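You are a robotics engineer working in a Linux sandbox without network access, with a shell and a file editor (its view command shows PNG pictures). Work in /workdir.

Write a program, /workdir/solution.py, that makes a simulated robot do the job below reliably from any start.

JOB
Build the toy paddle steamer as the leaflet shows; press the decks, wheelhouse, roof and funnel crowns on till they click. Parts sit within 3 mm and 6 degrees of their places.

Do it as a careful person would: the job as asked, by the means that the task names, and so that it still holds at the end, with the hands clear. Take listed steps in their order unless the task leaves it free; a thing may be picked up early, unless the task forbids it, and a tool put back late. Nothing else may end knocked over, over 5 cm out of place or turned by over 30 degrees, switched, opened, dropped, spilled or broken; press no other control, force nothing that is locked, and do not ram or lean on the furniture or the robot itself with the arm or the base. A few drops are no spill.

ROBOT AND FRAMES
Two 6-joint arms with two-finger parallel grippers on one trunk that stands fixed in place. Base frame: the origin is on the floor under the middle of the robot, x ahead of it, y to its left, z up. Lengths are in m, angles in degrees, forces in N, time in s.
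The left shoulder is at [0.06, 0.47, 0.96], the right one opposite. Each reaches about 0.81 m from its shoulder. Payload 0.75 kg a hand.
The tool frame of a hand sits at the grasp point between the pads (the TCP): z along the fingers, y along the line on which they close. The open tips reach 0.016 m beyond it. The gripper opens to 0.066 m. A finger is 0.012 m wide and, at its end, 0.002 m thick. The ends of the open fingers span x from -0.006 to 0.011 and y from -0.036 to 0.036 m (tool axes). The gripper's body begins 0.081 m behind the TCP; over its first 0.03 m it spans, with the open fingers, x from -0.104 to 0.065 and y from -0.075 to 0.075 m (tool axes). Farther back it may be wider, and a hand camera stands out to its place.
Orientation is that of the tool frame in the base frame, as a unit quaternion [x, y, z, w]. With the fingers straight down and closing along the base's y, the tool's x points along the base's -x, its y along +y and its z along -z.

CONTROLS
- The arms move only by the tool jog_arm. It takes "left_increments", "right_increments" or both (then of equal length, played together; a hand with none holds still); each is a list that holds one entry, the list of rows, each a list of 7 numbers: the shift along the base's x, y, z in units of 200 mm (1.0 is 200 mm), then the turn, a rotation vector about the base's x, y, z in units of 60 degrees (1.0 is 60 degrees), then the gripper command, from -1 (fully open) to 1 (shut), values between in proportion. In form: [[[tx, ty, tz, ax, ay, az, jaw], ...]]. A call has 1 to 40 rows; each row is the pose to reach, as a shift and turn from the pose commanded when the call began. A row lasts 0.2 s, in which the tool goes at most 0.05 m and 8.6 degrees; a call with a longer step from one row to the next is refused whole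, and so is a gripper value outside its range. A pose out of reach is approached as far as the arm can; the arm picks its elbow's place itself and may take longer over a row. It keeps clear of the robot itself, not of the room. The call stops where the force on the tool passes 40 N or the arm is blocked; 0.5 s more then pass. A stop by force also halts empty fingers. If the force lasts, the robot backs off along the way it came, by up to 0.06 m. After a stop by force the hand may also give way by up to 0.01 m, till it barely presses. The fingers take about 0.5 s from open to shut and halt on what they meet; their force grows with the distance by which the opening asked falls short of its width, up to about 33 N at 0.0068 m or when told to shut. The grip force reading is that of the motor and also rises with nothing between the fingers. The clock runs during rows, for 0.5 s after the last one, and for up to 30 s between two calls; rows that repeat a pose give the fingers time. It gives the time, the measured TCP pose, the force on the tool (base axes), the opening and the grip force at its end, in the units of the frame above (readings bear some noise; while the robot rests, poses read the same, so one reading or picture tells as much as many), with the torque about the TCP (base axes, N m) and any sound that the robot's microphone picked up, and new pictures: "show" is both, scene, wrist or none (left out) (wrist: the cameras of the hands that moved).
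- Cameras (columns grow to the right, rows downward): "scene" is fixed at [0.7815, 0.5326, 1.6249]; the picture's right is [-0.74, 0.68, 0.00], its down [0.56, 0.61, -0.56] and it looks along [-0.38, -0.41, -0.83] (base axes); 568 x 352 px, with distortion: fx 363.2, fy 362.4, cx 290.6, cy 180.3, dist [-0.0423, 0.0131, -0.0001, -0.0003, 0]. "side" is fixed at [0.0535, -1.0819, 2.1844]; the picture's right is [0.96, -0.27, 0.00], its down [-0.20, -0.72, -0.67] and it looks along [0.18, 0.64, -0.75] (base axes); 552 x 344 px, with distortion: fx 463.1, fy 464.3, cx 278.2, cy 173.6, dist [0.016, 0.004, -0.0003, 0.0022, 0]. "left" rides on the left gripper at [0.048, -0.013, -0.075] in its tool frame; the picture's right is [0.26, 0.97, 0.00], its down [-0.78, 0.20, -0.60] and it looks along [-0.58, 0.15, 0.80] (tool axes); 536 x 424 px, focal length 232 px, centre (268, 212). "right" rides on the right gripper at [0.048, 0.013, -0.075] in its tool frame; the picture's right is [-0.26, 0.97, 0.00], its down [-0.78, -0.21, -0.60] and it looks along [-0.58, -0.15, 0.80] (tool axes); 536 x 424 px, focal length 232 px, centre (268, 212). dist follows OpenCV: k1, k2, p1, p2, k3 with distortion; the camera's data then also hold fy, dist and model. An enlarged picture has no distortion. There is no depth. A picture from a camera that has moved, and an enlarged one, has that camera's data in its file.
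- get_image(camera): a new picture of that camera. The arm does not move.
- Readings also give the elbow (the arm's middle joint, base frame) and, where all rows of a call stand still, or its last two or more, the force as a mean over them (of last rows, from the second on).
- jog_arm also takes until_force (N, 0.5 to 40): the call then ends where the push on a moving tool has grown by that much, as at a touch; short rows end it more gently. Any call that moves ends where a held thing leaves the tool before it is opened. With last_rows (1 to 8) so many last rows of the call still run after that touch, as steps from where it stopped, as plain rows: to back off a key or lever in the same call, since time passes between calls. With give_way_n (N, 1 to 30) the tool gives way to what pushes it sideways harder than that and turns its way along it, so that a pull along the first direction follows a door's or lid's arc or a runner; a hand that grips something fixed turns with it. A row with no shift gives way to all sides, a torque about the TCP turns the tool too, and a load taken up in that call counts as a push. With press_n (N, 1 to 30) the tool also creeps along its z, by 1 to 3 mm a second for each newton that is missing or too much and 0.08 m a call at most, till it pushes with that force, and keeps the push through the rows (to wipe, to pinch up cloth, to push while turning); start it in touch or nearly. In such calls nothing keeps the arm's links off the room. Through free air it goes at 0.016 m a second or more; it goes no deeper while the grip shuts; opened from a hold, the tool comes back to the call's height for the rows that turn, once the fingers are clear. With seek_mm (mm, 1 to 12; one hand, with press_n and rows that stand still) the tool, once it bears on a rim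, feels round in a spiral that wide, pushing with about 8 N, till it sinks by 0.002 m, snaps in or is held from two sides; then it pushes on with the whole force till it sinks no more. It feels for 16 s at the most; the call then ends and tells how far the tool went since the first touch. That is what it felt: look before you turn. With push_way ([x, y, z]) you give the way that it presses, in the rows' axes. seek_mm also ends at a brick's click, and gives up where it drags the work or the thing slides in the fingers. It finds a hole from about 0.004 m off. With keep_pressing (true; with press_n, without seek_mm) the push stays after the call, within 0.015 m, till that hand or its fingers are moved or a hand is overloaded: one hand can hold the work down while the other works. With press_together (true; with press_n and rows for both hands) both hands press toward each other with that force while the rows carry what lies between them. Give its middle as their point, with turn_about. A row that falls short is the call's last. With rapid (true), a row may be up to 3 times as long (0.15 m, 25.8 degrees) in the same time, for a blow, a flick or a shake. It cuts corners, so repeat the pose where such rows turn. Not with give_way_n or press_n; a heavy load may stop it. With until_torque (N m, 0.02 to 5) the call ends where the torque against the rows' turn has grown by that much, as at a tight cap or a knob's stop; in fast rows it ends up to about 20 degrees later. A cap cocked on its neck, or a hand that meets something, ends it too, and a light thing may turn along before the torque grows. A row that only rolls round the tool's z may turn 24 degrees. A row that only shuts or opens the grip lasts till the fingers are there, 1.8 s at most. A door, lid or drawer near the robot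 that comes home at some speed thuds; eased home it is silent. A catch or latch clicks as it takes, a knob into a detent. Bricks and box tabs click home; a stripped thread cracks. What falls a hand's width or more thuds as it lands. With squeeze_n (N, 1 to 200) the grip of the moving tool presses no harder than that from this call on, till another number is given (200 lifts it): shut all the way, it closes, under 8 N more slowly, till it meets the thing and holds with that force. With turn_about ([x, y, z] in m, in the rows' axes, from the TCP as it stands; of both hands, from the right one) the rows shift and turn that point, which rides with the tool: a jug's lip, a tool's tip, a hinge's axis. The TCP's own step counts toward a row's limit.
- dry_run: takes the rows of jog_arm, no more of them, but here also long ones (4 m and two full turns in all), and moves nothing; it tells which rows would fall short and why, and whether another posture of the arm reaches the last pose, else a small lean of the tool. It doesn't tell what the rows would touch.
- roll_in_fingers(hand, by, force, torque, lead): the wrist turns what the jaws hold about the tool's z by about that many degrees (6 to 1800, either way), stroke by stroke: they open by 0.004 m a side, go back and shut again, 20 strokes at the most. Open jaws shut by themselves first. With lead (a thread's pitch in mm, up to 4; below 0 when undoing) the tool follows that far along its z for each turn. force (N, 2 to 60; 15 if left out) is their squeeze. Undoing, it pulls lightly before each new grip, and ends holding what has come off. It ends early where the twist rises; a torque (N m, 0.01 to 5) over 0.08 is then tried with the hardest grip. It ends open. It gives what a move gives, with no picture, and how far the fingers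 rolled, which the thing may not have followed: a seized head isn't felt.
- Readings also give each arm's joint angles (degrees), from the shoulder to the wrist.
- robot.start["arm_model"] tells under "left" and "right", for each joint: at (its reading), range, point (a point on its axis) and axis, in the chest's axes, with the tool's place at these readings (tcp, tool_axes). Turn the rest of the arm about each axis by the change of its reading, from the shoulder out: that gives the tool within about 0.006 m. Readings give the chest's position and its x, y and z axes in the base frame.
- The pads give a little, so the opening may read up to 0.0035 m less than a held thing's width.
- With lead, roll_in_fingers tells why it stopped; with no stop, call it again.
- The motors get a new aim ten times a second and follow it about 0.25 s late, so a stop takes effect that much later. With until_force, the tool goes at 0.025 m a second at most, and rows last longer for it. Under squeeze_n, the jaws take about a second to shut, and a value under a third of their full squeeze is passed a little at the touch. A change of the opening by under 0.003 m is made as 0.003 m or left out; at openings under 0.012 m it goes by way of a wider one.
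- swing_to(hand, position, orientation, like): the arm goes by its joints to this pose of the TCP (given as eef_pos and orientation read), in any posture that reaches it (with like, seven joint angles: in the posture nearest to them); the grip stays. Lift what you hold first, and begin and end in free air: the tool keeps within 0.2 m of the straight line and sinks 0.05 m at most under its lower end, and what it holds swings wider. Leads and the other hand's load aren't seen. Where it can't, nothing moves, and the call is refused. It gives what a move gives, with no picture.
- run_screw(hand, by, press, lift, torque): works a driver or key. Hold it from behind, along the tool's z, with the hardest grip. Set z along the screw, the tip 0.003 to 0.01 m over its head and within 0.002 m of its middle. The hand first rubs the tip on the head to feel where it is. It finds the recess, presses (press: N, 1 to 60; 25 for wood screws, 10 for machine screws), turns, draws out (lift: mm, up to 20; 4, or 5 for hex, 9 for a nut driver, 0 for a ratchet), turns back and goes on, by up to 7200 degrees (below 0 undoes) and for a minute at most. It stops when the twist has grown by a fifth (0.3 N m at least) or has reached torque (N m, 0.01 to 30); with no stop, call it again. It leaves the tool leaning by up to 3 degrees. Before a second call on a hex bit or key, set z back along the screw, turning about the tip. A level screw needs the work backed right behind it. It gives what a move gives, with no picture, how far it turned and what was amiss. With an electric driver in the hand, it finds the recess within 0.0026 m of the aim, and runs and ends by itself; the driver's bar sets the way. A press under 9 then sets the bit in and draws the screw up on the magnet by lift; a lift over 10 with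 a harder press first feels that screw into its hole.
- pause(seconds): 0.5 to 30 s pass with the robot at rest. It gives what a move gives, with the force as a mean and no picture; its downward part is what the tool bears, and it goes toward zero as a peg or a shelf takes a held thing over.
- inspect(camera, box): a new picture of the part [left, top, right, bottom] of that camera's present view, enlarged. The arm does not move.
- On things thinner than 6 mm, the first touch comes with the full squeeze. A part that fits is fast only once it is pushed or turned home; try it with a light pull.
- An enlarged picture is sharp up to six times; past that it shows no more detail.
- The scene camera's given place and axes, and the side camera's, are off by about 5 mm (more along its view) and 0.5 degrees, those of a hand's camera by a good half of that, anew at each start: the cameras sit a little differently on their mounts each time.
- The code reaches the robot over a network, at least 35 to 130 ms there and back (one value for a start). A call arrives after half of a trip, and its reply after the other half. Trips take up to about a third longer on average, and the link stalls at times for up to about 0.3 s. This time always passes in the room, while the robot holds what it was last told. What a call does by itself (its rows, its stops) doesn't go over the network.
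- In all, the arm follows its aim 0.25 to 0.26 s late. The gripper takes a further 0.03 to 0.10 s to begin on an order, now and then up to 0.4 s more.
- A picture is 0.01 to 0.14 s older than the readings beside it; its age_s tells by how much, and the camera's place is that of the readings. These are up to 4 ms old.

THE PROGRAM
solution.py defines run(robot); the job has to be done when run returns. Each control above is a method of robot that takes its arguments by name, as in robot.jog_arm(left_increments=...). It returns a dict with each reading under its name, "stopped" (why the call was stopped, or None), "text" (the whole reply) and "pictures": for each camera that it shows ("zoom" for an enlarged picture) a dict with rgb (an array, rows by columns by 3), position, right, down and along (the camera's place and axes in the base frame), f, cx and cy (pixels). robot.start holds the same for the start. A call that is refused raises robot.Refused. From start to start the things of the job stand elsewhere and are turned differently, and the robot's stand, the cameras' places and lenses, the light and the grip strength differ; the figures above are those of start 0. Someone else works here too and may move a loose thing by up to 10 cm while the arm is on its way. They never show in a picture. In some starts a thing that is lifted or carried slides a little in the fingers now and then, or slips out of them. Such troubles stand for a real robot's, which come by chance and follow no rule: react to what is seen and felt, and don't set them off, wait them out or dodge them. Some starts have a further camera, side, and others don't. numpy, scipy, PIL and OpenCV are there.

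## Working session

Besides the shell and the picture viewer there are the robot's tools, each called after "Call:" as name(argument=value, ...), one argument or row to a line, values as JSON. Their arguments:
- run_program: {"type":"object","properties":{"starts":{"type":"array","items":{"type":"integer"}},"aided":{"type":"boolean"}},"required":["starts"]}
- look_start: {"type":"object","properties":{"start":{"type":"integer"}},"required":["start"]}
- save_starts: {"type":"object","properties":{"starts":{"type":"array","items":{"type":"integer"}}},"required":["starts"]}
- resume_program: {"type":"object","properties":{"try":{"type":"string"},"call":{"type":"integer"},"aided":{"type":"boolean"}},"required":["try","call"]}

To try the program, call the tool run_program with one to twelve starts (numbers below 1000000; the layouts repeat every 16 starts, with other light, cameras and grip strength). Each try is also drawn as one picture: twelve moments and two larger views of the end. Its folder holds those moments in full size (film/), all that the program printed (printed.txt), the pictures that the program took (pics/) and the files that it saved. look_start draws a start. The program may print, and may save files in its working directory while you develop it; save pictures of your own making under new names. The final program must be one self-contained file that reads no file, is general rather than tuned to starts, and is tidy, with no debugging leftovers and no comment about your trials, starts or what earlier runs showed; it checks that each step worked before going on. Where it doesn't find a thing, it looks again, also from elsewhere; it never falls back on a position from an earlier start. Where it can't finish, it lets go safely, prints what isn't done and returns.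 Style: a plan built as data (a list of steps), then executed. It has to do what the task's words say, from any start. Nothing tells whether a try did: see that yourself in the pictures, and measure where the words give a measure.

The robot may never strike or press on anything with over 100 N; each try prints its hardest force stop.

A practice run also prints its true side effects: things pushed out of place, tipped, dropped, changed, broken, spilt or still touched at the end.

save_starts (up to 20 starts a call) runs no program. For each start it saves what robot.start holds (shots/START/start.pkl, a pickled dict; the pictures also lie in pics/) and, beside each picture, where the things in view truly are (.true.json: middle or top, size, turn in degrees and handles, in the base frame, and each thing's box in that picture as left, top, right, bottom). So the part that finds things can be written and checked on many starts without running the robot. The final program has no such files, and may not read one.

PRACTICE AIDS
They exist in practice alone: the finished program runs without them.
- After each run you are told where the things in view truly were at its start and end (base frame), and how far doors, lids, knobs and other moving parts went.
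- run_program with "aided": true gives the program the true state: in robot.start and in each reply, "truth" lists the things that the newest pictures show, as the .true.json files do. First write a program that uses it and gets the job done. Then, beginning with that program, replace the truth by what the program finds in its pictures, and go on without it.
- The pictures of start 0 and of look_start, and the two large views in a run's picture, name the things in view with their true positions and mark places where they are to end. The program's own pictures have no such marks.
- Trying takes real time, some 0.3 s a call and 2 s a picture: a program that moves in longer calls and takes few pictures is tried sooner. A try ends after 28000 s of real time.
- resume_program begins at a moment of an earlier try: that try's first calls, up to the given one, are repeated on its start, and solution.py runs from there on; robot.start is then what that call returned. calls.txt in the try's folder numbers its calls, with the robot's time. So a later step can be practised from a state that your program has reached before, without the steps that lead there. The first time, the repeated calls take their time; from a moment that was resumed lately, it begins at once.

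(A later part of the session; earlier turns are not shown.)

```bash
cd /workdir && cat src/f_arm.py src/g_bench.py
```

```text
from e_belief import *


# ---------------------------------------------------------------- driving an arm

STIFFNESS = np.array([43, 265, 227, 78, 37, 10.4])              # of the joints, N m per radian
PLAY = np.array([0.27, 0.74, 0.39, 0.05, 0.08, 0.26]) * DEG     # how far a joint trails its command
JITTER = np.array([0.06, 0.14, 0.18, 0.13, 0.2, 0.3]) * DEG     # and how much that scatters
PINCH = np.array([3.1, 0, 15.5]) * MM                           # where the fingertips hold, in the tool
WIDEST = 66 * MM
STEADY = dict(give_way_n=30)                                    # the arm tracks small steps best this way


@functools.cache
def finger_pair(gap):
    """The fingers in the tool's frame, this many millimetres apart."""
    tip = (17.2, -1.9, 8.2, 0.06, 1.66), (-40, -21.9, 19.3, 5.5, 27.2)
    root = (-39.9, -22, 23, 5.5, 27), (-48, -26, 28, 6.3, 28), (-57, -27, 29, 7, 28), (-82, -21, 22, 7.5, 28)
    return Shape(*[
        Solid('black', Loft([[(x, sign * (y + gap / 2), z) for x, y in ((x0, y0), (x1, y0), (x1, y1), (x0, y1))]
                             for z, x0, x1, y0, y1 in levels]), exact=levels is tip)
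        for levels in (tip, root) for sign in (1, -1)])


def sag(angles):
    """How far its own weight turns each joint from its command."""
    upper = LINKS[1, 0] * math.cos(angles[1]) + LINKS[1, 2] * math.sin(angles[1])
    fore = LINKS[2, 0] * math.cos(angles[1] + angles[2])
    torque = -2.5 * forward(angles)[1][2] + (0, 15 * upper + 4.5 * fore, 4.5 * fore, 0, 0, 0)
    return torque / STIFFNESS


class Mishap(Exception):
    """Something did not go as planned; the step may be tried again."""


class Arm:
    def __init__(self, robot, belief, side):
        self.robot, self.side = robot, side
        self.shoulder = Node(belief, None, frame(SHOULDERS[side]), spread(7, 4, 4, 0.4, 0.4, 0))
        self.linkage = Linkage(belief, self.shoulder)
        self.tool = Node(belief, self.linkage, at(), spread(0, 0, 0, 0, 0, 0))
        self.read(robot.start)
        mount = inverse(self.reading) @ camera_pose(robot.start['pictures'][side])
        self.camera = Node(belief, self.tool, mount, spread(2.5, 2.5, 3, 0.2, 0.2, 0.2))
        self.mountings = []
        self.command = self.angles - sag(self.angles)
        self.gap = WIDEST
        self.load = None
        self.clicked = False

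    def read(self, reply):
        self.reply, self.opening = reply, reply[f'{self.side}_opening']
        self.touching = reply[f'{self.side}_contact_force'][2] > 6.5
        self.locate(frame(reply[f'{self.side}_eef_pos'], Rotation.from_quat(reply[f'{self.side}_orientation']).as_matrix()))

    def read_picture(self, picture):
        """The arm may have settled since its last reading; a picture's camera pose tells where."""
        self.mountings.append(twist_between(self.camera.base, inverse(self.reading) @ camera_pose(picture)))
        self.locate(camera_pose(picture) @ inverse(nudged(self.camera.base, np.median(self.mountings, 0))))

    def locate(self, reading):
        self.reading, self.angles = reading, joints_for(shifted(reading, -SHOULDERS[self.side]))
        self.suppose(self.angles)

    def suppose(self, angles):
        """Set the arm's model to these joint readings."""
        travel = length(angles - self.linkage.angles)
        if travel:
            self.tool.fade(min(travel / (20 * DEG), 1), spread(0.3, 0.3, 0.3, 0.1, 0.1, 0.1))
            self.tool.loosen(spread(0.1, 0.1, 0.1, 0.04, 0.04, 0.04))
            self.linkage.angles = angles

    def angles_for(self, poses):
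        """The joint readings at which the tool truly has these poses."""
        return joints_for(inverse(self.shoulder.pose) @ poses) - self.linkage.offsets

    def pose_at(self, angles):
        return self.shoulder.pose @ forward(angles + self.linkage.offsets)[0]

    @property
    def fingers(self):
        return finger_pair(round(self.opening / MM * 2) / 2)

    def send(self, commands, **options):
        """Command the joints through these angles, one row each."""
        steps = []
        for before, after in zip([self.command] + commands, commands):
            twist = twist_between(forward(before)[0], forward(after)[0])
            count = 1 + int(max(length(twist[:3]) / (46 * MM), length(twist[3:]) / (8 * DEG)))
            steps += list(np.linspace(before, after, count + 1)[1:])
        for first in range(0, len(steps), 40):
            origin, rows = forward(self.command)[0], []
            for self.command in steps[first:first + 40]:
                twist = twist_between(origin, forward(self.command)[0])
                rows.append([*twist[:3] / 0.2, *twist[3:] / (60 * DEG), 1 - 2 * self.gap / WIDEST])
            self.read(self.robot.jog_arm(**{f'{self.side}_increments': [np.array(rows).tolist()]}, **options))
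            self.clicked |= any(word in str(self.reply.get('heard')) for word in ('snap', 'click'))
            if self.reply['stopped']:
                self.command = self.angles - sag(self.angles) / 2
                raise Mishap(self.reply['stopped'])

    def follow(self, path, speed=0.16, free=True, **options):
        """Take the joints along a path of angles, allowing for their sag and play.

        Where a move through free air ends tells how far the supposed command has drifted.
        """
        path = np.array([self.angles, *path])
        if np.isnan(path).any():
            raise Mishap('a place is out of reach')
        poses = [forward(angles)[0] for angles in path]
        twists = np.array([twist_between(*pair) for pair in zip(poses, poses[1:])])
        rows = np.r_[0, np.cumsum(np.maximum(length(twists[:, :3]) / (0.2 * speed), length(twists[:, 3:]) / (6 * DEG)))]
        count = math.ceil(rows[-1] + 0.5)
        times = np.minimum(np.arange(1, count + 1) / (count - 0.5), 1) * rows[-1]
        commands, before = [], self.angles
        lean = np.clip((self.command - self.angles + sag(self.angles)) / PLAY, -0.99, 0.99)
        for angles in np.stack([np.interp(times, rows, column) for column in path.T], 1):
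            moving = abs(angles - before) > JITTER / 2
            lean, before = np.where(moving, np.sign(angles - before), lean), np.where(moving, angles, before)
            commands.append(angles - sag(angles) + lean * PLAY)
        self.send(commands + commands[-1:], **options)
        if free:
            lead = self.command - self.angles + sag(self.angles)
            expected = np.where(abs(lean) == 1, lean * PLAY, lead.clip(-PLAY, PLAY))
            self.command = self.command - (lead - expected) * (0.8 if count > 4 else 0.5)

    def slide(self, pose, speed=0.1, free=True):
        """Take the tool straight to a pose."""
        start = self.pose_at(self.angles)
        twist = twist_between(start, pose @ inverse(self.tool.local))
        count = 1 + int(length(twist[:3]) / (8 * MM))
        self.follow([self.angles_for(nudged(start, twist * (k + 1) / count)) for k in range(count)],
                    speed, free, **STEADY)

    def grip(self, gap, **options):
        self.gap = gap
        self.send([self.command], **STEADY, **options)

    def press(self, force):
        """Bear down at the fingertips with this force; the robot may cut it short."""
        rates = in_axes(self.shoulder.pose[:3, :3]) @ self.linkage.solved()[1]
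        torque = -force * (lever(self.tool.pose[:3, :3] @ PINCH) @ rates)[2]
        goal = self.angles - sag(self.angles) + torque / STIFFNESS
        with contextlib.suppress(Mishap):
            self.send(list(np.linspace(self.command, goal, 4)[1:]))
from f_arm import *


# ---------------------------------------------------------------- the things on the table

class Thing(Node):
    def __init__(self, kind, parent, base, covariance):
        super().__init__(parent.belief, parent, base, covariance)
        self.kind, self.shape = kind, kind.shape
        self.riders, self.whole = [], kind.shape

    def take_aboard(self, part):
        """From now on be recognised together with a part that was fitted."""
        pose = inverse(self.pose) @ part.pose
        self.riders.append(part)
        self.whole = Shape(*self.whole.solids, *(solid.moved(pose, part.kind is not WHEEL) for solid in part.shape.solids))

    @property
    def corners(self):
        return carry(self.pose, self.shape.corners)

    @property
    def middle(self):
        return carry(self.pose, self.shape.middle)

    @property
    def upright(self):
        return abs(self.pose[2, 2]) > 0.95


class View(Picture):
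    """A picture together with how the arm stood when it was taken."""

    def __init__(self, picture, wood, arm):
        super().__init__(picture, wood)
        arm.read_picture(picture)
        self.arm, self.angles, self.fingers = arm, arm.angles, arm.fingers

    @property
    def camera(self):
        return self.arm.pose_at(self.angles) @ self.arm.camera.local

    def scene(self, things):
        """The things and the fingers as (shape, pose in the camera's frame)."""
        inward = inverse(self.camera)
        return ([(thing.shape, inward @ thing.pose) for thing in things]
                + [(self.fingers, inverse(self.arm.camera.local))])

    def covers(self, things):
        """For each colour, a generous mask of where the things and the fingers have it."""
        masks = {}
        for shape, pose in self.scene(things):
            for solid in shape.solids:
                corners = carry(pose, solid.body.corners)
                if corners[:, 2].min() > 0 or shape is self.fingers:
                    polygon = cv2.convexHull(np.rint(self.project(corners)).astype(np.int32))
                    mask = masks.setdefault(solid.colour, np.zeros(self.size[::-1], np.uint8))
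                    cv2.polylines(cv2.fillConvexPoly(mask, polygon, 1), [polygon], True, 1, 3 + round(self.focal / 150))
        return masks


GOOD_FIT = 0.58


class Bench:
    """The table, the things on it and the two arms, as far as they are known."""

    def __init__(self, robot):
        self.robot, self.belief = robot, Belief()
        self.table = Node(self.belief, None, at(z=740), spread(0, 0, 10, 0, 0, 0))
        self.arms = [Arm(robot, self.belief, side) for side in SHOULDERS]
        self.wood = {}
        self.things = []
        self.ground = None

    def note(self, *words): pass  # DEV
    def noted_fit(self, *words): pass  # DEV
    @property
    def floor(self):
        return self.table.pose[2, 3]

    def photograph(self, arm, points=None):
        """A picture from the arm's camera, enlarged about these points if any are given."""
        box = None
        if points is not None:
            whole = self.robot.start['pictures'][arm.side]
            size = np.array(whole['rgb'].shape[1::-1])
            seen = carry(inverse(arm.camera.pose), points)
            pixels = seen[:, :2] / np.maximum(seen[:, 2:], 0.01) * whole['f'] + (whole['cx'], whole['cy'])
            low, high = np.clip([pixels.min(0), pixels.max(0)], 0, size)
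            half = size / 2 * np.clip(((high - low + 24) / size).max(), 1 / 6, 1)
            middle = np.clip((low + high) / 2, half, size - half)
            if half[0] < 0.45 * size[0]:
                box = [round(value) for value in (*middle - half, *middle + half)]
        if box:
            picture = self.robot.inspect(camera=arm.side, box=box)['pictures']['zoom']
        else:
            picture = self.robot.get_image(camera=arm.side)['pictures'][arm.side]
        return View(picture, self.wood[arm], arm)

    def measure(self, view, thing, slack=None):
        """Refine a thing's pose from a view; tells how well it fits, or None if it is hidden.

        `slack` is the covariance of a jump that the thing may have made.
        """
        def fitted():
            fit = fit_shape(view, thing.whole, *thing.doubt_from(arm.camera), others)
            return fit if fit and len(fit.outline.local) >= 16 else None

        arm, others = view.arm, view.scene(other for other in self.things if other not in [thing] + thing.riders)
        arm.suppose(view.angles)
        fit = fitted()
        if fit and slack is not None:
            covariance = self.belief.covariance.copy()
            thing.loosen(slack)
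            rival = fitted()
            if rival and rival.quality > GOOD_FIT and rival.closeness > fit.closeness + 0.03 + 8 / len(rival.outline.local):
                self.note('JUMP', thing.kind.name, '%.2f>%.2f' % (rival.quality, fit.quality))  # DEV
                fit = rival
            else:
                self.belief.covariance = covariance
        self.noted_fit(view, thing, fit)  # DEV
        if fit and fit.quality > GOOD_FIT:
            self.belief.absorb(arm.camera, thing, fit.pose, fit.information, fit.pull)
        arm.suppose(arm.angles)
        return fit.quality if fit else None

    def measure_fingers(self, view):
        """Find from the fingers' picture how the camera sits on its hand."""
        arm = view.arm
        fit = fit_shape(view, view.fingers, *arm.tool.doubt_from(arm.camera), [])
        if fit and fit.quality > GOOD_FIT:
            self.belief.absorb(arm.camera, arm.tool, fit.pose, fit.information / 3, fit.pull / 3)
```

```bash
cd /workdir && cat src/g2_search.py
```

```text
from g_bench import *


# ---------------------------------------------------------------- searching by colour

LIGHT = {'white', 'pale', 'steel', 'striped'}
ALIKE = {'white': LIGHT, 'pale': LIGHT | {'grey'}, 'steel': LIGHT | {'grey'}, 'striped': LIGHT | {'orange'},
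         'grey': LIGHT | {'grey', 'black'}, 'brown': {'brown', 'orange', 'red'}, 'yellow': {'yellow', 'orange'},
         'cream': {'cream', 'yellow'}, 'dusk': set(COLOURS), 'black': set(COLOURS) - {'white', 'cream'}}


@functools.cache
def silhouette(kind, direction):
    """Points on a part and just beside it as seen along a direction, their colours and their weights."""
    shape, sight = kind.shape, unit(np.array(direction, float))
    across = np.linalg.svd(sight[None])[2][1:]
    flat = (shape.corners - shape.middle) @ across.T
    step = math.sqrt(ConvexHull(flat).volume / 300)
    margin = max(1, 2.5 * MM / step)
    (u0, v0), (u1, v1) = flat.min(0) - (margin + 1.4) * step, flat.max(0) + (margin + 1.4) * step
    grid = np.moveaxis(np.mgrid[u0:u1:step, v0:v1:step], 0, -1)
    rays = unit(grid @ across + 50 * sight)
    depth, _, colour, _ = cast([(shape, frame(50 * sight - shape.middle))], rays.reshape(-1, 3))
    depth, colour = depth.reshape(grid.shape[:2]), colour.reshape(grid.shape[:2])
    gap, nearest = ndimage.distance_transform_edt(np.isinf(depth), return_indices=True)
    points = rays * depth[tuple(nearest)][..., None] + shape.middle - 50 * sight
    inside, beside = np.flatnonzero(gap == 0), np.flatnonzero((gap > margin) & (gap <= margin + 1))
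    random = np.random.default_rng(0)
    inside, beside = random.permutation(inside)[:110], random.permutation(beside)[:50]
    weights = np.where(colour.ravel()[inside] == 'dusk', 0.4, 1)
    return (np.insert(points.reshape(-1, 3)[np.r_[inside, beside]], 3, 1, 1).T.astype(np.float32),
            np.array([kind.palette.index(name) for name in colour.ravel()[np.r_[inside, beside]]]),
            np.r_[weights / weights.sum(), np.full(len(beside), 1 / len(beside))])


class Clues:
    """What a view says for and against a part's colours at each pixel, known things aside."""

    def __init__(self, view, kind, things):
        self.view, self.kind, self.camera = view, kind, view.camera
        covers = view.covers(things)
        covered = np.any(list(covers.values()), 0)
        self.votes = np.zeros((len(kind.palette), *view.size[::-1] + 2), np.float32)
        strictness = 1 if kind.colour in ('white', 'pale', 'steel', 'grey', 'black') else 0.4
        wooden = likeness('table', view.hsv)
        against = (0.2 + 0.6 * wooden * (view.hsv[..., 2] > 0.45)) * ~covered
        self.votes[0, 1:-1, 1:-1] = 0.5 * strictness * (wooden - 1) * ~covered
        for index, colour in enumerate(kind.palette[1:], 1):
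            like = view.map_of(colour)
            for other in covers.keys() & ALIKE.get(colour, {colour}):
                like[covers[other] > 0] = 0
            self.votes[index, 1:-1, 1:-1] = like - (1 - like) * against
            self.votes[0, 1:-1, 1:-1] = np.minimum(self.votes[0, 1:-1, 1:-1], -1.6 * strictness * like * (colour == kind.colour))

    def score(self, poses):
        """How well (-1 to 1) the view bears out each of these poses."""
        poses = inverse(self.camera) @ poses
        middles = poses[:, :3, :3] @ self.kind.shape.middle + poses[:, :3, 3]
        rows = np.flatnonzero(self.view.shows(self.view.project(middles), -100))
        directions = np.rint(4 * np.einsum('ni,nij->nj', unit(middles), poses[:, :3, :3]))[rows].astype(int)
        keys, scores = directions @ (81, 9, 1), np.zeros(len(poses))
        lens = np.c_[np.eye(3, 2) * self.view.focal, [*self.view.centre + 1.5, 1]]
        projections = (lens @ poses[:, :3]).swapaxes(0, 1).astype(np.float32)
        for key, first in zip(*np.unique(keys, return_index=True)):
            points, colours, weights = silhouette(self.kind, tuple(directions[first]))
            chosen = rows[keys == key]
            across, down, ahead = projections[:, chosen] @ points
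            columns, lines = (across / ahead).astype(int), (down / ahead).astype(int)
            places = np.ravel_multi_index((colours, lines, columns), self.votes.shape, mode='clip')
            scores[chosen] = self.votes.take(places) @ weights
        return np.maximum(scores, scores / 4)

    def proposals(self, rotations, spots):
        """The few poses about these spots on the table that this view favours most."""
        shape, eye, floor = self.kind.shape, self.camera[:3, 3], spots[0, 2]
        spots = spots + Z * shape.middle[2]
        pixels = self.view.project(carry(inverse(self.camera), spots))
        shown = self.view.shows(pixels, 0)
        window = round(1.3 * shape.girth * self.view.focal / (eye[2] - floor))
        density = cv2.blur(self.votes[1, 1:-1, 1:-1].clip(0), (window, window))
        spots = spots[shown][density[tuple(np.rint(pixels[shown]).astype(int).T[::-1])] > 0.1]
        heights = floor - ((shape.corners - shape.middle) @ rotations[:, 2].T).min(0)
        middles = eye + (spots - eye)[:, None] * ((heights - eye[2]) / (spots[:, 2:] - eye[2]))[..., None]
        poses = frame(middles - rotations @ shape.middle, rotations).reshape(-1, 4, 4)
        return leaders(shape, poses, self.score(poses), 8)


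def leaders(shape, poses, scores, count):
    """The best poses with a positive score, no two of them at one place."""
    middles, chosen = poses[:, :3, :3] @ shape.middle + poses[:, :3, 3], []
    while len(chosen) < count and (scores > 0).any():
        chosen.append(scores.argmax())
        scores = np.where(length(middles - middles[chosen[-1]]) < 0.7 * shape.radius, 0, scores)
    return poses[chosen]


@functools.cache
def attitudes(kind, ups):
    """The rotations that point one of these directions of a part upward, look-alikes left out."""
    step = np.clip(5 * MM / kind.shape.radius, 10 * DEG, 20 * DEG)
    return kind.distinct([turn(Z * yaw) @ Rotation.align_vectors([Z], [up])[0].as_matrix()
                          for up in ups for yaw in np.arange(0, math.tau, step)], 0.6 * step)


def polish(clues, pose, deviations):
    """Climb from a pose to the one that all views together favour."""
    middle, random = clues[0].kind.shape.middle, np.random.default_rng(0)
    for scale in (1, 1, 0.7, 0.5, 0.35, 0.25):
        twists = random.standard_normal((120, 6)) * np.sqrt(np.diag(deviations)) * scale
        rotations = Rotation.from_rotvec(twists[:, 3:]).as_matrix() @ pose[:3, :3]
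        poses = frame(carry(pose, middle) + twists[:, :3] - rotations @ middle, rotations)
        best = np.argsort(-sum(clue.score(poses) for clue in clues))[:5]
        pose = nudged(pose @ frame(middle), twists[best].mean(0)) @ frame(-middle)
    return pose


def merits(clues, poses):
    """How well the two best views bear out each pose, less what any view holds against it."""
    scores = np.sort([clue.score(poses) for clue in clues], 0)
    return scores[-2:].mean(0) + scores.clip(max=0).sum(0) / 2


def search(clues, ground, floor, ups, lifts, tilt=0):
    """Poses at which the views seem to show a part, with their merits, the best first."""
    kind, poses, loose = clues[0].kind, [np.zeros((0, 4, 4))], len(ups) > 1
    pitch, margin = 2 * MM + kind.shape.girth / 7, max(2 * kind.shape.girth - 50 * MM, (4 + 20 * loose) * MM)
    spots = np.mgrid[0.15:0.8:pitch, -0.72:0.62:pitch, :1].reshape(3, -1).T + Z * floor
    spots = spots[ground.inland(spots) > -margin - 15 * MM]
    for clue in clues:
        for pose in clue.proposals(attitudes(kind, ups), spots):
            toward = clue.camera[:3, 3] - carry(pose, kind.shape.middle)
            poses.append(shifted(pose, np.outer(lifts, toward / toward[2]) * MM))
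    poses = np.concatenate(poses)
    poses, found = poses[ground.inland(carry_all(poses, kind.shape.middle[None])[:, 0]) > -margin], []
    deviations = spread(2.5, 2.5, 2 * (len(lifts) > 1), tilt * loose, tilt * loose, 12 if loose else 6)
    for pose in leaders(kind.shape, poses, merits(clues, poses), 8):
        pose = polish([clue for clue in clues if clue.score(pose[None])[0] > 0], pose, deviations)
        found.append((merits(clues, pose[None])[0], pose))
    return sorted(found, key=lambda pair: -pair[0])


def adopt(bench, clues, pose, covariance, least):
    """Take a found part among the known things, provided that its edges fit in the best views.

    A part that has a front is tried both ways round.
    """
    belief, kind = bench.belief, clues[0].kind
    before = best = None, belief.mean, belief.covariance
    scores = np.array([clue.score(pose[None])[0] for clue in clues])
    for yaw in (0, 180) if kind in (MAIN_DECK, UPPER_DECK) else (0,):
        _, belief.mean, belief.covariance = before
        thing = Thing(kind, bench.table, inverse(bench.table.pose) @ pose @ at(yaw=yaw), covariance)
        fits = (bench.measure(clues[index].view, thing) for index in np.argsort(-scores) if scores[index])
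        qualities = list(itertools.islice((quality for quality in fits if quality is not None), 8))
        bench.note('adopt', kind.name, yaw, 'least %.2f' % least, np.round(qualities, 2), thing.pose[:3, 3].round(3), thing.pose[2, :3].round(2))  # DEV
        if qualities and np.mean(qualities[:3]) > least:
            least, best = np.mean(qualities[:3]), (thing, belief.mean, belief.covariance)
    thing, belief.mean, belief.covariance = best
    if thing:
        bench.things.append(thing)
    return thing


STAND_WIDTH, STAND_HEIGHT, STAND_LEAN = 430 * MM, 270 * MM, 30 * DEG


class Ground:
    """Where the table is bare or bears known things, and where the two leaflet stands are."""
    CELL = 4 * MM
    GRID = np.moveaxis(np.mgrid[0:1:CELL, -0.8:0.8:CELL, :1][..., 0], 0, -1)

    def __init__(self, views, things, floor):
        grid, wood, total = self.GRID + Z * floor, 0, 0.004
        for view in views:
            points = carry(inverse(view.camera), grid)
            seen = ~np.any(list(view.covers(things).values()), 0)
            layers = np.stack([seen, seen * likeness('table', view.hsv) * (view.hsv[..., 2] > 0.35)], -1)
            layers = cv2.remap(layers.astype(np.float32), view.project(points).astype(np.float32), None, cv2.INTER_LINEAR)
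            weight = (points[..., 2] > 0.01) * unit(view.camera[:3, 3] - grid)[..., 2] ** 4
            total, wood = total + weight * layers[..., 0], wood + weight * layers[..., 1]
        top = (wood > 0.6 * total) | self.under(thing.corners for thing in things)
        labels = ndimage.label(ndimage.binary_opening(ndimage.binary_closing(top, iterations=2), iterations=4))[0]
        top = labels == 1 + np.bincount(labels.ravel())[1:].argmax()
        top = ndimage.binary_fill_holes(top | ndimage.binary_closing(top, np.ones((3, 3)), 10))
        self.depth = (ndimage.distance_transform_edt(top) - ndimage.distance_transform_edt(~top)) * self.CELL
        self.stands = self.foot_line(2 * wood / total - 1 + 0.004 / total)

    def foot_line(self, woodiness):
        """The middle of the stands' common foot line: the pose at which their outline best parts wood from card."""
        def contrast(poses):
            return (woodiness[self.cells(carry_all(poses, outside))] - woodiness[self.cells(carry_all(poses, inside))]).sum(-1)

        gaps = np.resize([3, 7, 12, 24], 200)[:, None] * MM
        edge = np.r_[np.linspace(Y, -Y, 160) * STAND_WIDTH, np.linspace(0 * X, 0.12 * X, 40) - Y * STAND_WIDTH]
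        outside, inside = (edge + sign * gaps * np.repeat([X, Y], (160, 40), 0) for sign in (-1, 1))
        best = np.array([700, -50, 0])
        for steps in ((12, 25, 2), (3, 12, 0.4), (1, 2, 0.1)):
            tries = best + np.mgrid[-12:13, -12:13, -12:13].reshape(3, -1).T * steps
            rotations = Rotation.from_rotvec(tries * Z * DEG).as_matrix()
            best = tries[contrast(frame(tries * (MM, MM, 0), rotations)).argmax()]
        return at(*best[:2], yaw=best[2])

    def stand_gap(self, points, floor):
        """About how far these points are from the stands; the left one leans away, the right one this way."""
        x, y, z = np.moveaxis(carry(inverse(self.stands), points - Z * floor), -1, 0)
        left = np.maximum(z * math.sin(STAND_LEAN) - x * math.cos(STAND_LEAN), -y)
        right = np.maximum(np.minimum(z / 5, 22 * MM) - x, y)
        return np.max([np.minimum(left, right), abs(y) - STAND_WIDTH, z - STAND_HEIGHT], 0)

    def under(self, outlines):
        """The cells beneath any of these sets of corners."""
        mask = np.zeros(self.GRID.shape[:2], np.uint8)
        for corners in outlines:
            cv2.fillConvexPoly(mask, cv2.convexHull(np.stack(self.cells(corners)[::-1], -1)), 1)
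        return mask > 0

    def inland(self, points):
        """How far within the table's free top these points lie."""
        return self.depth[self.cells(points)]

    def cells(self, points):
        cells = np.rint((points[..., :2] - self.GRID[0, 0, :2]) / self.CELL).astype(np.int32)
        return tuple(np.moveaxis(np.clip(cells, 0, np.int32(self.GRID.shape[:2]) - 1), -1, 0))
```

```bash
cd /workdir && cat src/h_plan.py src/i_look.py
```

```text
from g2_search import *


# ---------------------------------------------------------------- keeping clear of things

CLEARANCES = np.array([0, 1, 2, 3, 5, 8]) * MM
CROWDING = np.array([np.inf, 12, 5, 2.5, 1, 0.4, 0])    # the cost of keeping none, one, ... of them
STAND_SLOPE, STAND_HEIGHT = 2.0, 0.28


class Relief:
    """The height of the table, the leaflet stands and some things, on a grid of millimetres."""

    def __init__(self, placed, ground, floor):
        self.ground, self.corner = ground, ground.GRID[0, 0, :2]
        behind = cv2.resize(ground.behind, None, fx=ground.CELL / MM, fy=ground.CELL / MM)
        heights = np.minimum(STAND_SLOPE * (behind - 3 * MM).clip(0), STAND_HEIGHT) + np.float32(floor)
        self.layers = [heights]
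        for shape, pose in placed:
            cells = self.cells(carry(pose, shape.corners))
            (x0, y0), (x1, y1) = np.min(cells, 1), np.max(cells, 1) + 1
            beneath = np.mgrid[x0:x1, y0:y1].reshape(2, -1).T * MM + self.corner
            eye = carry(pose, shape.middle) + 100 * Z
            rays = unit(np.insert(beneath, 2, floor, 1) - eye)
            top = eye[2] + cast([(shape, shifted(pose, -eye))], rays)[0] * rays[:, 2]
            heights[x0:x1, y0:y1] = np.maximum(heights[x0:x1, y0:y1], top.reshape(x1 - x0, y1 - y0))
        for step in np.diff(CLEARANCES):
            disc = cv2.getStructuringElement(cv2.MORPH_ELLIPSE, (2 * round(step / MM) + 1,) * 2)
            self.layers.append(cv2.dilate(self.layers[-1], disc) + np.float32(step / 2))

    def cells(self, points):
        return tuple(np.clip((points[..., axis] - self.corner[axis]) / MM + 0.5, 0, size - 1).astype(int)
                     for axis, size in enumerate(self.layers[0].shape))

    def headroom(self, points, layer=-1):
        """How far each set of points could sink before it touches a layer."""
        return (points[..., 2] - self.layers[layer][self.cells(points)]).min(-1)

    def crowding(self, poses, gap):
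        """The cost of the clearance that the hand keeps at each of these poses."""
        fingers, body = carry_all(poses, finger_points(round(gap / MM))), carry_all(poses, HAND_BODY)
        cells = np.ravel_multi_index(self.cells(fingers), self.layers[0].shape)
        cost = CROWDING[sum((fingers[..., 2] > layer.take(cells)).all(-1) for layer in self.layers)]
        overhang = self.ground.behind[self.ground.cells(body[..., ::5, :])].max(-1)
        return np.where(self.headroom(body) > 0, cost + overhang / 0.04, np.inf)


@functools.cache
def finger_points(gap):
    """Points on the fingers, in the tool's frame, when they are this many millimetres apart."""
    points = []
    for solid in finger_pair(gap).solids:
        first, last = solid.body.outlines[[0, -1]]
        for share in (0, 0.05, 0.12, 0.2, 0.3, 0.42, 0.56, 0.7, 0.85) if solid.exact else (0, 0.3, 0.6):
            outline = (first + share * (last - first)) * (1 if solid.exact else (1.3, 1, 1))
            count = 2 if solid.exact and share < 0.25 else 4
            points += [outline + k / count * (np.roll(outline, 1, 0) - outline) for k in range(count)]
    return np.concatenate(points)


def box_points(x0, x1, half_y, z0, z1):
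    """Points on the sides and the front of a box in the tool's frame (mm)."""
    grid = np.mgrid[x0:x1:1j * ((x1 - x0) // 18 + 2), -half_y:half_y:1j * (half_y // 9 + 2), z0:z1:1j * ((z0 - z1) // 22 + 2)]
    shell = np.ones(grid.shape[1:], bool)
    shell[1:-1, 1:-1, 1:] = False
    return grid[:, shell].T * MM


HAND_BODY = np.concatenate([box_points(-28, 28, 77, -79, -112), box_points(36, 70, 34, -64, -112),
                            box_points(-106, -36, 32, -84, -140), box_points(-40, 45, 40, -125, -215)])


@functools.cache
def skin_points(shape):
    """Points all over the convex skin of a shape."""
    hull = ConvexHull(shape.corners)
    shares = np.random.default_rng(0).dirichlet([0.6] * 3, 300)
    points = np.r_[shape.corners, (shares @ hull.points[hull.simplices]).reshape(-1, 3)]
    return points[np.unique(points // (7 * MM), axis=0, return_index=True)[1]]


# ---------------------------------------------------------------- choosing grasps

LOWEST = np.array([-120, -70, -55, -165, 19, -165]) * DEG
HIGHEST = np.array([120, 66, 80, 165, 118, 165]) * DEG
TRUNK_ROOM = 0.195                                          # how far ahead of the shoulders a hand clears the trunk
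OPENINGS = ((16 * MM, 0), (10 * MM, 0.4), (6 * MM, 2))      # how much wider than a part to open, and the cost


@dataclass
class Grasps:
    poses: np.ndarray       # of the tool in the part's frame, by grasp and by look-alike turn of the part
    widths: np.ndarray
    costs: np.ndarray       # by grasp and by opening


@functools.cache
def grasps_of(kind):
    """All the ways in which the hand can hold a part without touching the rest of it."""
    def grazes(pose, gap, shifts):
        return any(kind.shape.contains(carry(pose, finger_points(round(gap)) + shift * MM)) for shift in shifts)

    poses, widths, costs = [], [], []
    pitches = Rotation.from_rotvec(np.outer(np.arange(0, 360, 5), Y * DEG)).as_matrix()
    for point, heading, width, cost in kind.pinches:
        if heading == 'up':
            bases = [turn(X * 90 * DEG), turn(-X * 90 * DEG)]
        else:
            headings = np.arange(0, 360, 15) if heading is None else np.array([heading, heading + 180])
            bases = [turn(Z * (angle - 90) * DEG) for angle in headings[:max(1, len(headings) // kind.symmetry)]]
        rotations = (np.array(bases)[:, None] @ pitches).reshape(-1, 3, 3)
        for pose in frame(np.array(point) * MM - rotations @ PINCH, rotations):
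            row = []
            for spare, extra in OPENINGS[::-1]:
                if grazes(pose, min(width + spare / MM, WIDEST / MM), (Z / 2, 2 * X, -2 * X, 2 * Y, -2 * Y)):
                    break
                row.insert(0, cost + extra)
            if row and not grazes(pose, width + 1.5, (X, -X)) and not kind.shape.contains(carry(pose, HAND_BODY)):
                poses.append(kind.turns @ pose)
                widths.append(width * MM)
                costs.append([np.inf] * (len(OPENINGS) - len(row)) + row)
    return Grasps(np.array(poses), np.array(widths), np.array(costs))


def strain(arm, poses):
    """How awkward these tool poses, and those a little above them, are for the arm; inf if out of reach."""
    result, downward = np.full(poses.shape[:-2], np.inf), poses[..., 2, 2] < -0.5
    poses = poses[downward]
    sight = unit(poses[:, :3, :3] @ (PINCH - arm.camera.base[:3, 3]))
    total = (np.arccos(np.minimum(-poses[:, 2, 2], 1)) / (22 * DEG)) ** 2 + 5 * np.maximum(-sight[:, 2] - 0.85, 0)
    ahead = (poses[:, :3, 3] - 0.085 * poses[:, :3, 2] - arm.shoulder.pose[:3, 3])[:, 0]
    total += np.exp(np.minimum((TRUNK_ROOM - ahead) / (6 * MM), 9))
    for lift in (0, 50):
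        angles = arm.angles_for(at(z=lift) @ poses)
        spare = np.minimum(angles - LOWEST, HIGHEST - angles).min(-1)
        total += np.where(spare > 0, np.exp(-abs(spare) / (8 * DEG)), np.inf)
    result[downward] = total
    return result


@dataclass
class Holds:
    """For each grasp of a part at one pose: its cost, its best look-alike, the tool's pose and the gap."""
    costs: np.ndarray
    twins: np.ndarray
    tools: np.ndarray
    gaps: np.ndarray


def holds(arm, relief, grasps, pose, skews=(0,)):
    """Rate the grasps of a part at a pose; the closing fingers may have to turn it by one of `skews`."""
    count, pinch = len(grasps.poses), frame(PINCH)
    square = pose @ grasps.poses @ pinch
    poses = np.concatenate([frame(square[..., :3, 3], turn(Z * skew * DEG) @ square[..., :3, :3]) for skew in skews], 1)
    poses = poses @ inverse(pinch)
    strains = strain(arm, poses) + np.repeat(np.abs(skews) / 2, square.shape[1])
    costs, gaps = np.full(strains.shape, np.inf), np.zeros(strains.shape)
    for width, (opening, (spare, _)) in itertools.product(set(grasps.widths), enumerate(OPENINGS)):
        least = strains + np.where(grasps.widths == width, grasps.costs[:, opening], np.inf)[:, None]
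        for column in np.argsort(least, 1).T:
            rows = np.flatnonzero(least[np.arange(count), column] + 0.2 < costs.min(1))
            if not len(rows):
                break
            chosen, gap = (rows, column[rows]), min(width + spare, WIDEST)
            total = least[chosen] + relief.crowding(poses[chosen], gap)
            gaps[chosen] = np.where(total < costs[chosen], gap, gaps[chosen])
            costs[chosen] = np.minimum(total, costs[chosen])
    best = np.arange(count), costs.argmin(1)
    return Holds(costs[best], best[1] % square.shape[1], poses[best], gaps[best])


# ---------------------------------------------------------------- choosing places and routes

HANDLING = 5    # the cost of one more pick and place


def stretch(arm, points, axes=None):
    """A quick guess at the strain of working at these points, the hand leaning only along `axes` if given."""
    offset = (points - SHOULDERS[arm.side])[..., :2]
    way, least = unit(offset) if axes is None else axes[..., :2], np.inf
    for tilt in range(-50, 51, 10):
        wrist = length(offset - 0.215 * math.sin(tilt * DEG) * way)
        least = np.minimum(least, (tilt / 22) ** 2 + np.exp(np.maximum(wrist - 0.565, 0.25 - wrist) / 0.015))
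    return least


def places(kind, ups, ground, floor, taken):
    """Poses at which a part could rest on the table, by attitude and spot, and the room around each."""
    rotations = attitudes(kind, ups)
    spots = ground.GRID[::4, ::4][ground.depth[::4, ::4] > 30 * MM]
    heights = floor - (kind.shape.corners @ rotations[:, 2].T).min(0)
    poses = frame(spots + heights[:, None, None] * Z, rotations[:, None])
    room = np.minimum(ndimage.distance_transform_edt(~ground.under(taken)) * ground.CELL, ground.depth)
    outline = skin_points(kind.shape)
    outline = outline[::1 + len(outline) // 150]
    return poses, np.array([room[ground.cells(carry_all(row, outline))].min(-1) for row in poses])


def resting_places(bench, thing, ups, taken):
    """A choice of free places on the table that suit either arm or both, and what each costs."""
    poses, room = places(thing.kind, ups, bench.ground, bench.floor, taken)
    costs = np.where(room > 8 * MM, 8 * np.exp(-room.clip(0) / 0.022), np.inf)
    costs += 3 * length(poses[..., :3, 3] - thing.pose[:3, 3]) + 5 * np.exp(-bench.ground.inland(poses[..., 3]) / 0.03)
    costs += np.where(abs(poses[..., 2, 2]) > 0.9, {MAST: np.inf, PILLAR: 2 * HANDLING}.get(thing.kind, 0), 0)
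    left, right = (stretch(arm, poses[0, :, :3, 3]) for arm in bench.arms)
    chosen = {pair for guess in (2 * left, left + right, (left + right) / 3, 2 * right)
              for pair in enumerate((costs + guess).argmin(1))}
    return {Step('table', thing.kind, 'table', inverse(bench.table.pose) @ poses[pair], 0): costs[pair]
            for pair in sorted(chosen) if costs[pair] < np.inf}


def berth_gap(sites, thing):
    """How much room, beyond what the hand needs, a loose part has beside a hull at each of these sites."""
    outline = thing.corners[ConvexHull(thing.corners[:, :2]).vertices]
    local = (np.r_[outline, (outline + np.roll(outline, 1, 0)) / 2] - sites[..., None, :3, 3]) @ sites[..., :3, :3]
    gap = length(np.stack([local[..., 0] - local[..., 0].clip(-125 * MM, 102 * MM), local[..., 1]], -1)).min(-1) - 36 * MM
    built = itertools.takewhile(lambda step: step.kind is not thing.kind, PLAN)
    return gap - 14 * MM - 0.25 * max((BERTHS[step.name][2, 3] for step in built), default=0)


def building_site(bench, hull):
    """Where the hull should stand for the arms to reach all seats with the least handling."""
    loose = [thing for thing in bench.things if thing.kind not in (HULL, RACK)]
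    sites, room = places(HULL, (HULL.up,), bench.ground, bench.floor,
                         [thing.corners for thing in bench.things if thing.kind is RACK])
    costs = np.r_[0, HANDLING + 8 * np.exp(-room[room > 15 * MM] / 0.022)]
    sites = np.r_[[hull.pose], sites[room > 15 * MM]]
    costs += (np.arccos(np.clip(sites[:, :3, 0] @ hull.pose[:3, 0], -1, 1)) / (70 * DEG)) ** 2
    for kind in {step.kind for step in PLAN}:
        for thing, step in zip((thing for thing in loose if thing.kind is kind), (step for step in PLAN if step.kind is kind)):
            berths, square = sites @ BERTHS[step.name], kind in (MOTOR, BALLAST, MAIN_DECK, WHEEL, SALOON)
            fetch = np.array([[stretch(arm, thing.middle)] for arm in bench.arms])
            bring = np.array([stretch(arm, berths[:, :3, 3], sites[:, :3, 0] if square else None) for arm in bench.arms])
            passed = 2 * (fetch.min() + bring.min(0)) + HANDLING * {MAST: 20, PILLAR: 4, MAIN_DECK: 6}.get(kind, 2)
            gap = berth_gap(sites, thing)
            direct = 2 * np.maximum(fetch, bring).min(0) + HANDLING * 2 * np.exp(-gap.clip(0) / 0.012)
            costs += np.where(gap > 0, np.minimum(direct, passed), passed)
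    bench.site_costs = costs  # DEV
    return sites[costs.argmin()]


@dataclass
class Leg:
    """One pick and place."""
    arm: Arm
    thing: Thing
    step: Step              # where it leads
    carrier: Node           # what is to bear the part there
    cost: float             # of the whole route
    width: float
    reach: np.ndarray       # the tool's pose in the part's frame before the fingers close
    grasp: np.ndarray       # and after
    twin: np.ndarray        # the look-alike turn of the part that is to match the seat
    gaps: tuple             # how wide to open when taking it and when leaving it
    nudge: tuple = (0, 0)   # how far beside the seat to aim (mm)

    def source(self, height):
        """The tool's pose this far (mm) above where it takes the part."""
        return at(z=height) @ self.thing.pose @ self.reach

    def target(self, height):
        """The tool's pose that has the held part this far (mm) above its seat."""
        return self.carrier.pose @ at(*self.nudge, height) @ self.step.seat @ inverse(self.thing.local @ self.twin)

    @property
    def miss(self):
        """How far the part is from its seat (mm)."""
        middle = self.thing.shape.middle
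        return (carry(inverse(self.carrier.pose) @ self.thing.pose @ self.twin, middle) - carry(self.step.seat, middle)) / MM

    @property
    def engaged(self):
        return length(self.miss[:2]) < 3 and abs(self.miss[2]) < self.step.depth - 2.2


def first_leg(bench, relief, thing, stops):
    """The start of the cheapest way to bring a part to a final stop, or None.

    A stop is (its step, its pose, its cost, whether it is final).
    """
    steps, poses, extras, finals = zip((None, thing.pose, 0, False), *stops)
    grasps = grasps_of(thing.kind)
    skews = (0,) if thing.kind.symmetry == ROUND and thing.upright else (0, 5, -5, 10, -10, 16, -16, 22, -22)
    rated = [[holds(arm, relief, grasps, pose, (0,) if index else skews) for index, pose in enumerate(poses)]
             for arm in bench.arms]
    costs = np.array([[hold.costs for hold in row] for row in rated]) * (1 + np.c_[[final and step.depth > 0 for step, final in zip(steps, finals)]])
    costs += bench.whim * bench.random.exponential(size=(2, 1, costs.shape[2]))
    legs = np.array([(costs[:, [start]] + costs).min((0, 2)) for start in range(len(poses))]) + HANDLING + extras
    totals, following, _ = csgraph.dijkstra(legs.T, indices=np.flatnonzero(finals), min_only=True, return_predecessors=True)
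    if totals[0] == np.inf:
        return None
    stop = following[0]
    side, row = np.unravel_index((costs[:, 0] + costs[:, stop]).argmin(), costs[:, 0].shape)
    start, end = rated[side][0], rated[side][stop]
    grasp, last = (grasps.poses[row, hold.twins[row]] for hold in (start, end))
    return Leg(bench.arms[side], thing, steps[stop], bench.fitted[steps[stop].onto], totals[0], grasps.widths[row],
               inverse(thing.pose) @ start.tools[row], grasp, grasp @ inverse(last), (start.gaps[row], end.gaps[row]))
from h_plan import *


# ---------------------------------------------------------------- getting about and taking stock

# Places to look from with the left hand (x, y, lean); the right hand has their mirror images.
STATIONS = [(0.27, 0.36, 0), (0.27, 0.20, 0), (0.30, 0.04, 0), (0.44, 0.06, 15),
            (0.52, 0.20, 10), (0.50, 0.36, 0), (0.36, 0.50, 0), (0.38, 0.28, 0)]
LOOKING_HEIGHT = 0.96
PARKING = (0.3, 0.4, 1.0)
WRIST = -Z * LINKS[5, 0]
SWAY = 12 * MM * np.array([X, -X, Y, -Y])
LEDGES = (0, 4, 12, 18, 28, 36, 45, 62, 69)     # heights at which a fallen part may lie (mm)


def stance(arm, x, y, z, lean=0):
    """A pose with the fingers about downward, mirrored for the right arm."""
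    side = np.sign(SHOULDERS[arm.side][1])
    return frame((x, side * y, z), turn(-Z * side * 15 * DEG) @ turn(Y * (180 - lean) * DEG))


class Lookout(Bench):
    """A bench whose arms move clear of things and look for them."""

    def __init__(self, robot):
        super().__init__(robot)
        self.fitted = {'table': self.table}
        self.parked = set()
        self.random = np.random.default_rng(0)

    def of_kind(self, kind):
        return [thing for thing in self.things if thing.kind is kind]

    @property
    def loose(self):
        return [thing for thing in self.things if thing.kind not in (HULL, RACK) and thing not in self.fitted.values()]

    @property
    def missing(self):
        return [kind for kind in dict.fromkeys(KIT) if len(self.of_kind(kind)) < KIT.count(kind)]

    def relief(self, without=None):
        return Relief([(thing.shape, thing.pose) for thing in self.things if thing is not without], self.ground, self.floor)

    def route(self, arm, goal):
        """Joint angles that lead up, across and down to the goal, or to the nearest safe place above it."""
        start, end = arm.pose_at(arm.angles), arm.angles_for(goal)
        if np.isnan(end).any():
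            raise Mishap('a place is out of reach')
        rotations = np.array([arm.pose_at(angles)[:3, :3] for angles in np.linspace(arm.angles, end, 60)])
        poses = frame(np.linspace(carry(start, WRIST), carry(goal, WRIST), 60) - rotations @ WRIST, rotations)
        if self.ground:
            points = [HAND_BODY, finger_points(round(max(arm.gap, arm.opening) / MM))]
            points += [carry(arm.load.local, skin_points(arm.load.shape))] if arm.load else []
            relief, points = self.relief(arm.load), carry_all(poses, np.concatenate(points))
            need = poses[:, 2, 3] + 12 * MM - np.min([relief.headroom(points + sway) for sway in SWAY], 0)
            need = np.minimum(np.maximum.accumulate(need), np.maximum.accumulate(need[::-1])[::-1])
            poses[:, 2, 3] = np.maximum(poses[:, 2, 3], ndimage.maximum_filter1d(need, 9))
        wrists = carry_all(poses, WRIST[None])[:, 0] - arm.shoulder.pose[:3, 3]
        poses = shifted(poses, -unit(wrists) * (length(wrists)[:, None] - 0.598).clip(0))
        return arm.angles_for(np.r_[shifted(start, np.linspace(0 * Z, poses[0, :3, 3] - start[:3, 3], 8)), poses])

    def park(self, arm):
        if arm not in self.parked:
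            arm.follow(self.route(arm, stance(arm, *PARKING)))
            self.parked.add(arm)

    def travel(self, arm, goal):
        self.park(self.arms[arm is self.arms[0]])
        self.parked.discard(arm)
        arm.follow(self.route(arm, goal))

    def panorama(self, arm, pose):
        """A wide view from this pose, sharpened where it shows things far away."""
        self.travel(arm, pose)
        whole = self.robot.get_image(camera=arm.side)['pictures'][arm.side]
        tiles = [(box, self.robot.inspect(camera=arm.side, box=box)['pictures']['zoom'])
                 for box in ([20, 0, 288, 212], [248, 0, 516, 212])]
        view = View(sharpened(whole, tiles), self.wood.setdefault(arm, wood_colour(whole)), arm)
        self.measure_fingers(view)
        return view

    def find_rack(self, views):
        """The rack is as wooden as the table, so it is found from the mast and the ring on it."""
        for mast, ring in zip(self.of_kind(MAST), self.of_kind(RING)):
            x, y = ring.local[:2, 3] - mast.local[:2, 3]
            rack = Thing(RACK, self.table, at(*mast.local[:2, 3] / MM, yaw=math.atan2(y, x) / DEG), spread(3, 3, 0.1, 0.05, 0.05, 2))
            self.things.append(rack)
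            for view in views:
                self.measure(view, rack)
            self.fitted['rack'] = rack

    def find_boat(self, views):
        """Find the hull with all that is fitted to it so far."""
        known = self.fitted.get('hull')
        clues = [Clues(view, Kind('boat', known.whole, 'red') if known else HULL, self.things) for view in views]
        found = [pair for clue in clues for pair in search([clue], self.ground, self.floor, (HULL.up,), (0,))[:1]]
        for _, pose in sorted(found, key=lambda pair: -pair[0])[:5]:
            if adopt(self, clues, pose, spread(15, 15, 0.1, 0.05, 0.05, 5), GOOD_FIT):
                if known:
                    known.put(self.table, self.things.pop().local, spread(1.5, 1.5, 0.1, 0.05, 0.05, 1))
                    self.things += [known] + known.riders
                return

    def find_parts(self, kind, views, ups, lifts, tilt):
        """Look in the views for the missing parts of a kind, resting within `tilt` degrees of these ways up."""
        clues = [Clues(view, kind, self.things) for view in views]
        for merit, pose in search(clues, self.ground, self.floor, ups, lifts, tilt):
            if kind in self.missing and merit > 0.15:
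                adopt(self, clues, pose, spread(4, 4, 0.1 + tilt / 4, tilt, tilt, max(tilt, 5)), max(GOOD_FIT, 1.0 - merit))

    def review(self, views):
        """Forget the loose things that are not where they were, and find what is missing."""
        for thing in self.loose:
            near = [view for view in views if length(view.camera[:3, 3] - thing.middle) < 0.4]
            qualities = [quality for view in near if (quality := self.measure(view, thing)) is not None]
            if len(qualities) > 1 and max(qualities) < GOOD_FIT:
                self.note('GONE', thing.kind.name, qualities)  # DEV
                self.things.remove(thing)
        for kind in self.missing:
            if kind is HULL:
                self.find_boat(views)
            elif kind is RACK:
                self.find_rack(views)
            else:
                self.find_parts(kind, views, (kind.up,), kind.lifts, 12 if kind is WHEEL else 3 if any(kind.lifts) else 0.05)
        for lifts, tilt in (((0,), 1), (LEDGES, 12)):
            for kind in self.missing:
                if kind not in (HULL, RACK):
                    self.find_parts(kind, views, kind.rests, lifts, tilt)

    def take_stock(self):
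        """Look over the whole table with both hands and find the kit."""
        views = [self.panorama(arm, stance(arm, x, y, LOOKING_HEIGHT, lean)) for arm in self.arms[::-1] for x, y, lean in STATIONS]
        self.ground = Ground(views, self.things, self.floor)
        self.find_boat(views)
        self.ground = Ground(views, self.things, self.floor)
        self.review(views)
        self.ground = Ground(views, self.things, self.floor)
        self.note('stock', [kind.name for kind in self.missing], self.floor)  # DEV
        if self.missing:
            self.hunt(np.array([0.45, 0.3, 0]))

    def hunt(self, near):
        """Look from new places, first from close around a point, until nothing is missing."""
        views, (dx, dy) = [], self.random.uniform(-0.025, 0.025, 2)
        for arm in sorted(self.arms, key=lambda arm: stretch(arm, near)):
            arm.gap, y = WIDEST, near[1] * np.sign(SHOULDERS[arm.side][1])
            close = np.array([[stance(arm, near[0] + ahead + dx / 2, y + aside + dy, self.floor + 0.13, lean) for lean in (0, 15, 30)]
                              for ahead, aside in ((0, 0.07), (-0.05, 0), (0, -0.07))])
            close = [poses[strains.argmin()] for poses, strains in zip(close, strain(arm, close)) if strains.min() < 9]
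            far = [stance(arm, x + dx, y + dy, LOOKING_HEIGHT - 0.02, lean) for x, y, lean in STATIONS]
            far = [pose for pose in far if not np.isnan(arm.angles_for(pose)).any()]
            far.sort(key=lambda pose: length((pose[:3, 3] + 0.05 * X - near)[:2]))
            for group in (close + far[:2], far[2:]):
                views += [self.panorama(arm, pose) for pose in group]
                self.review(views)
                self.note('hunt', [kind.name for kind in self.missing])  # DEV
                if not self.missing:
                    return
```

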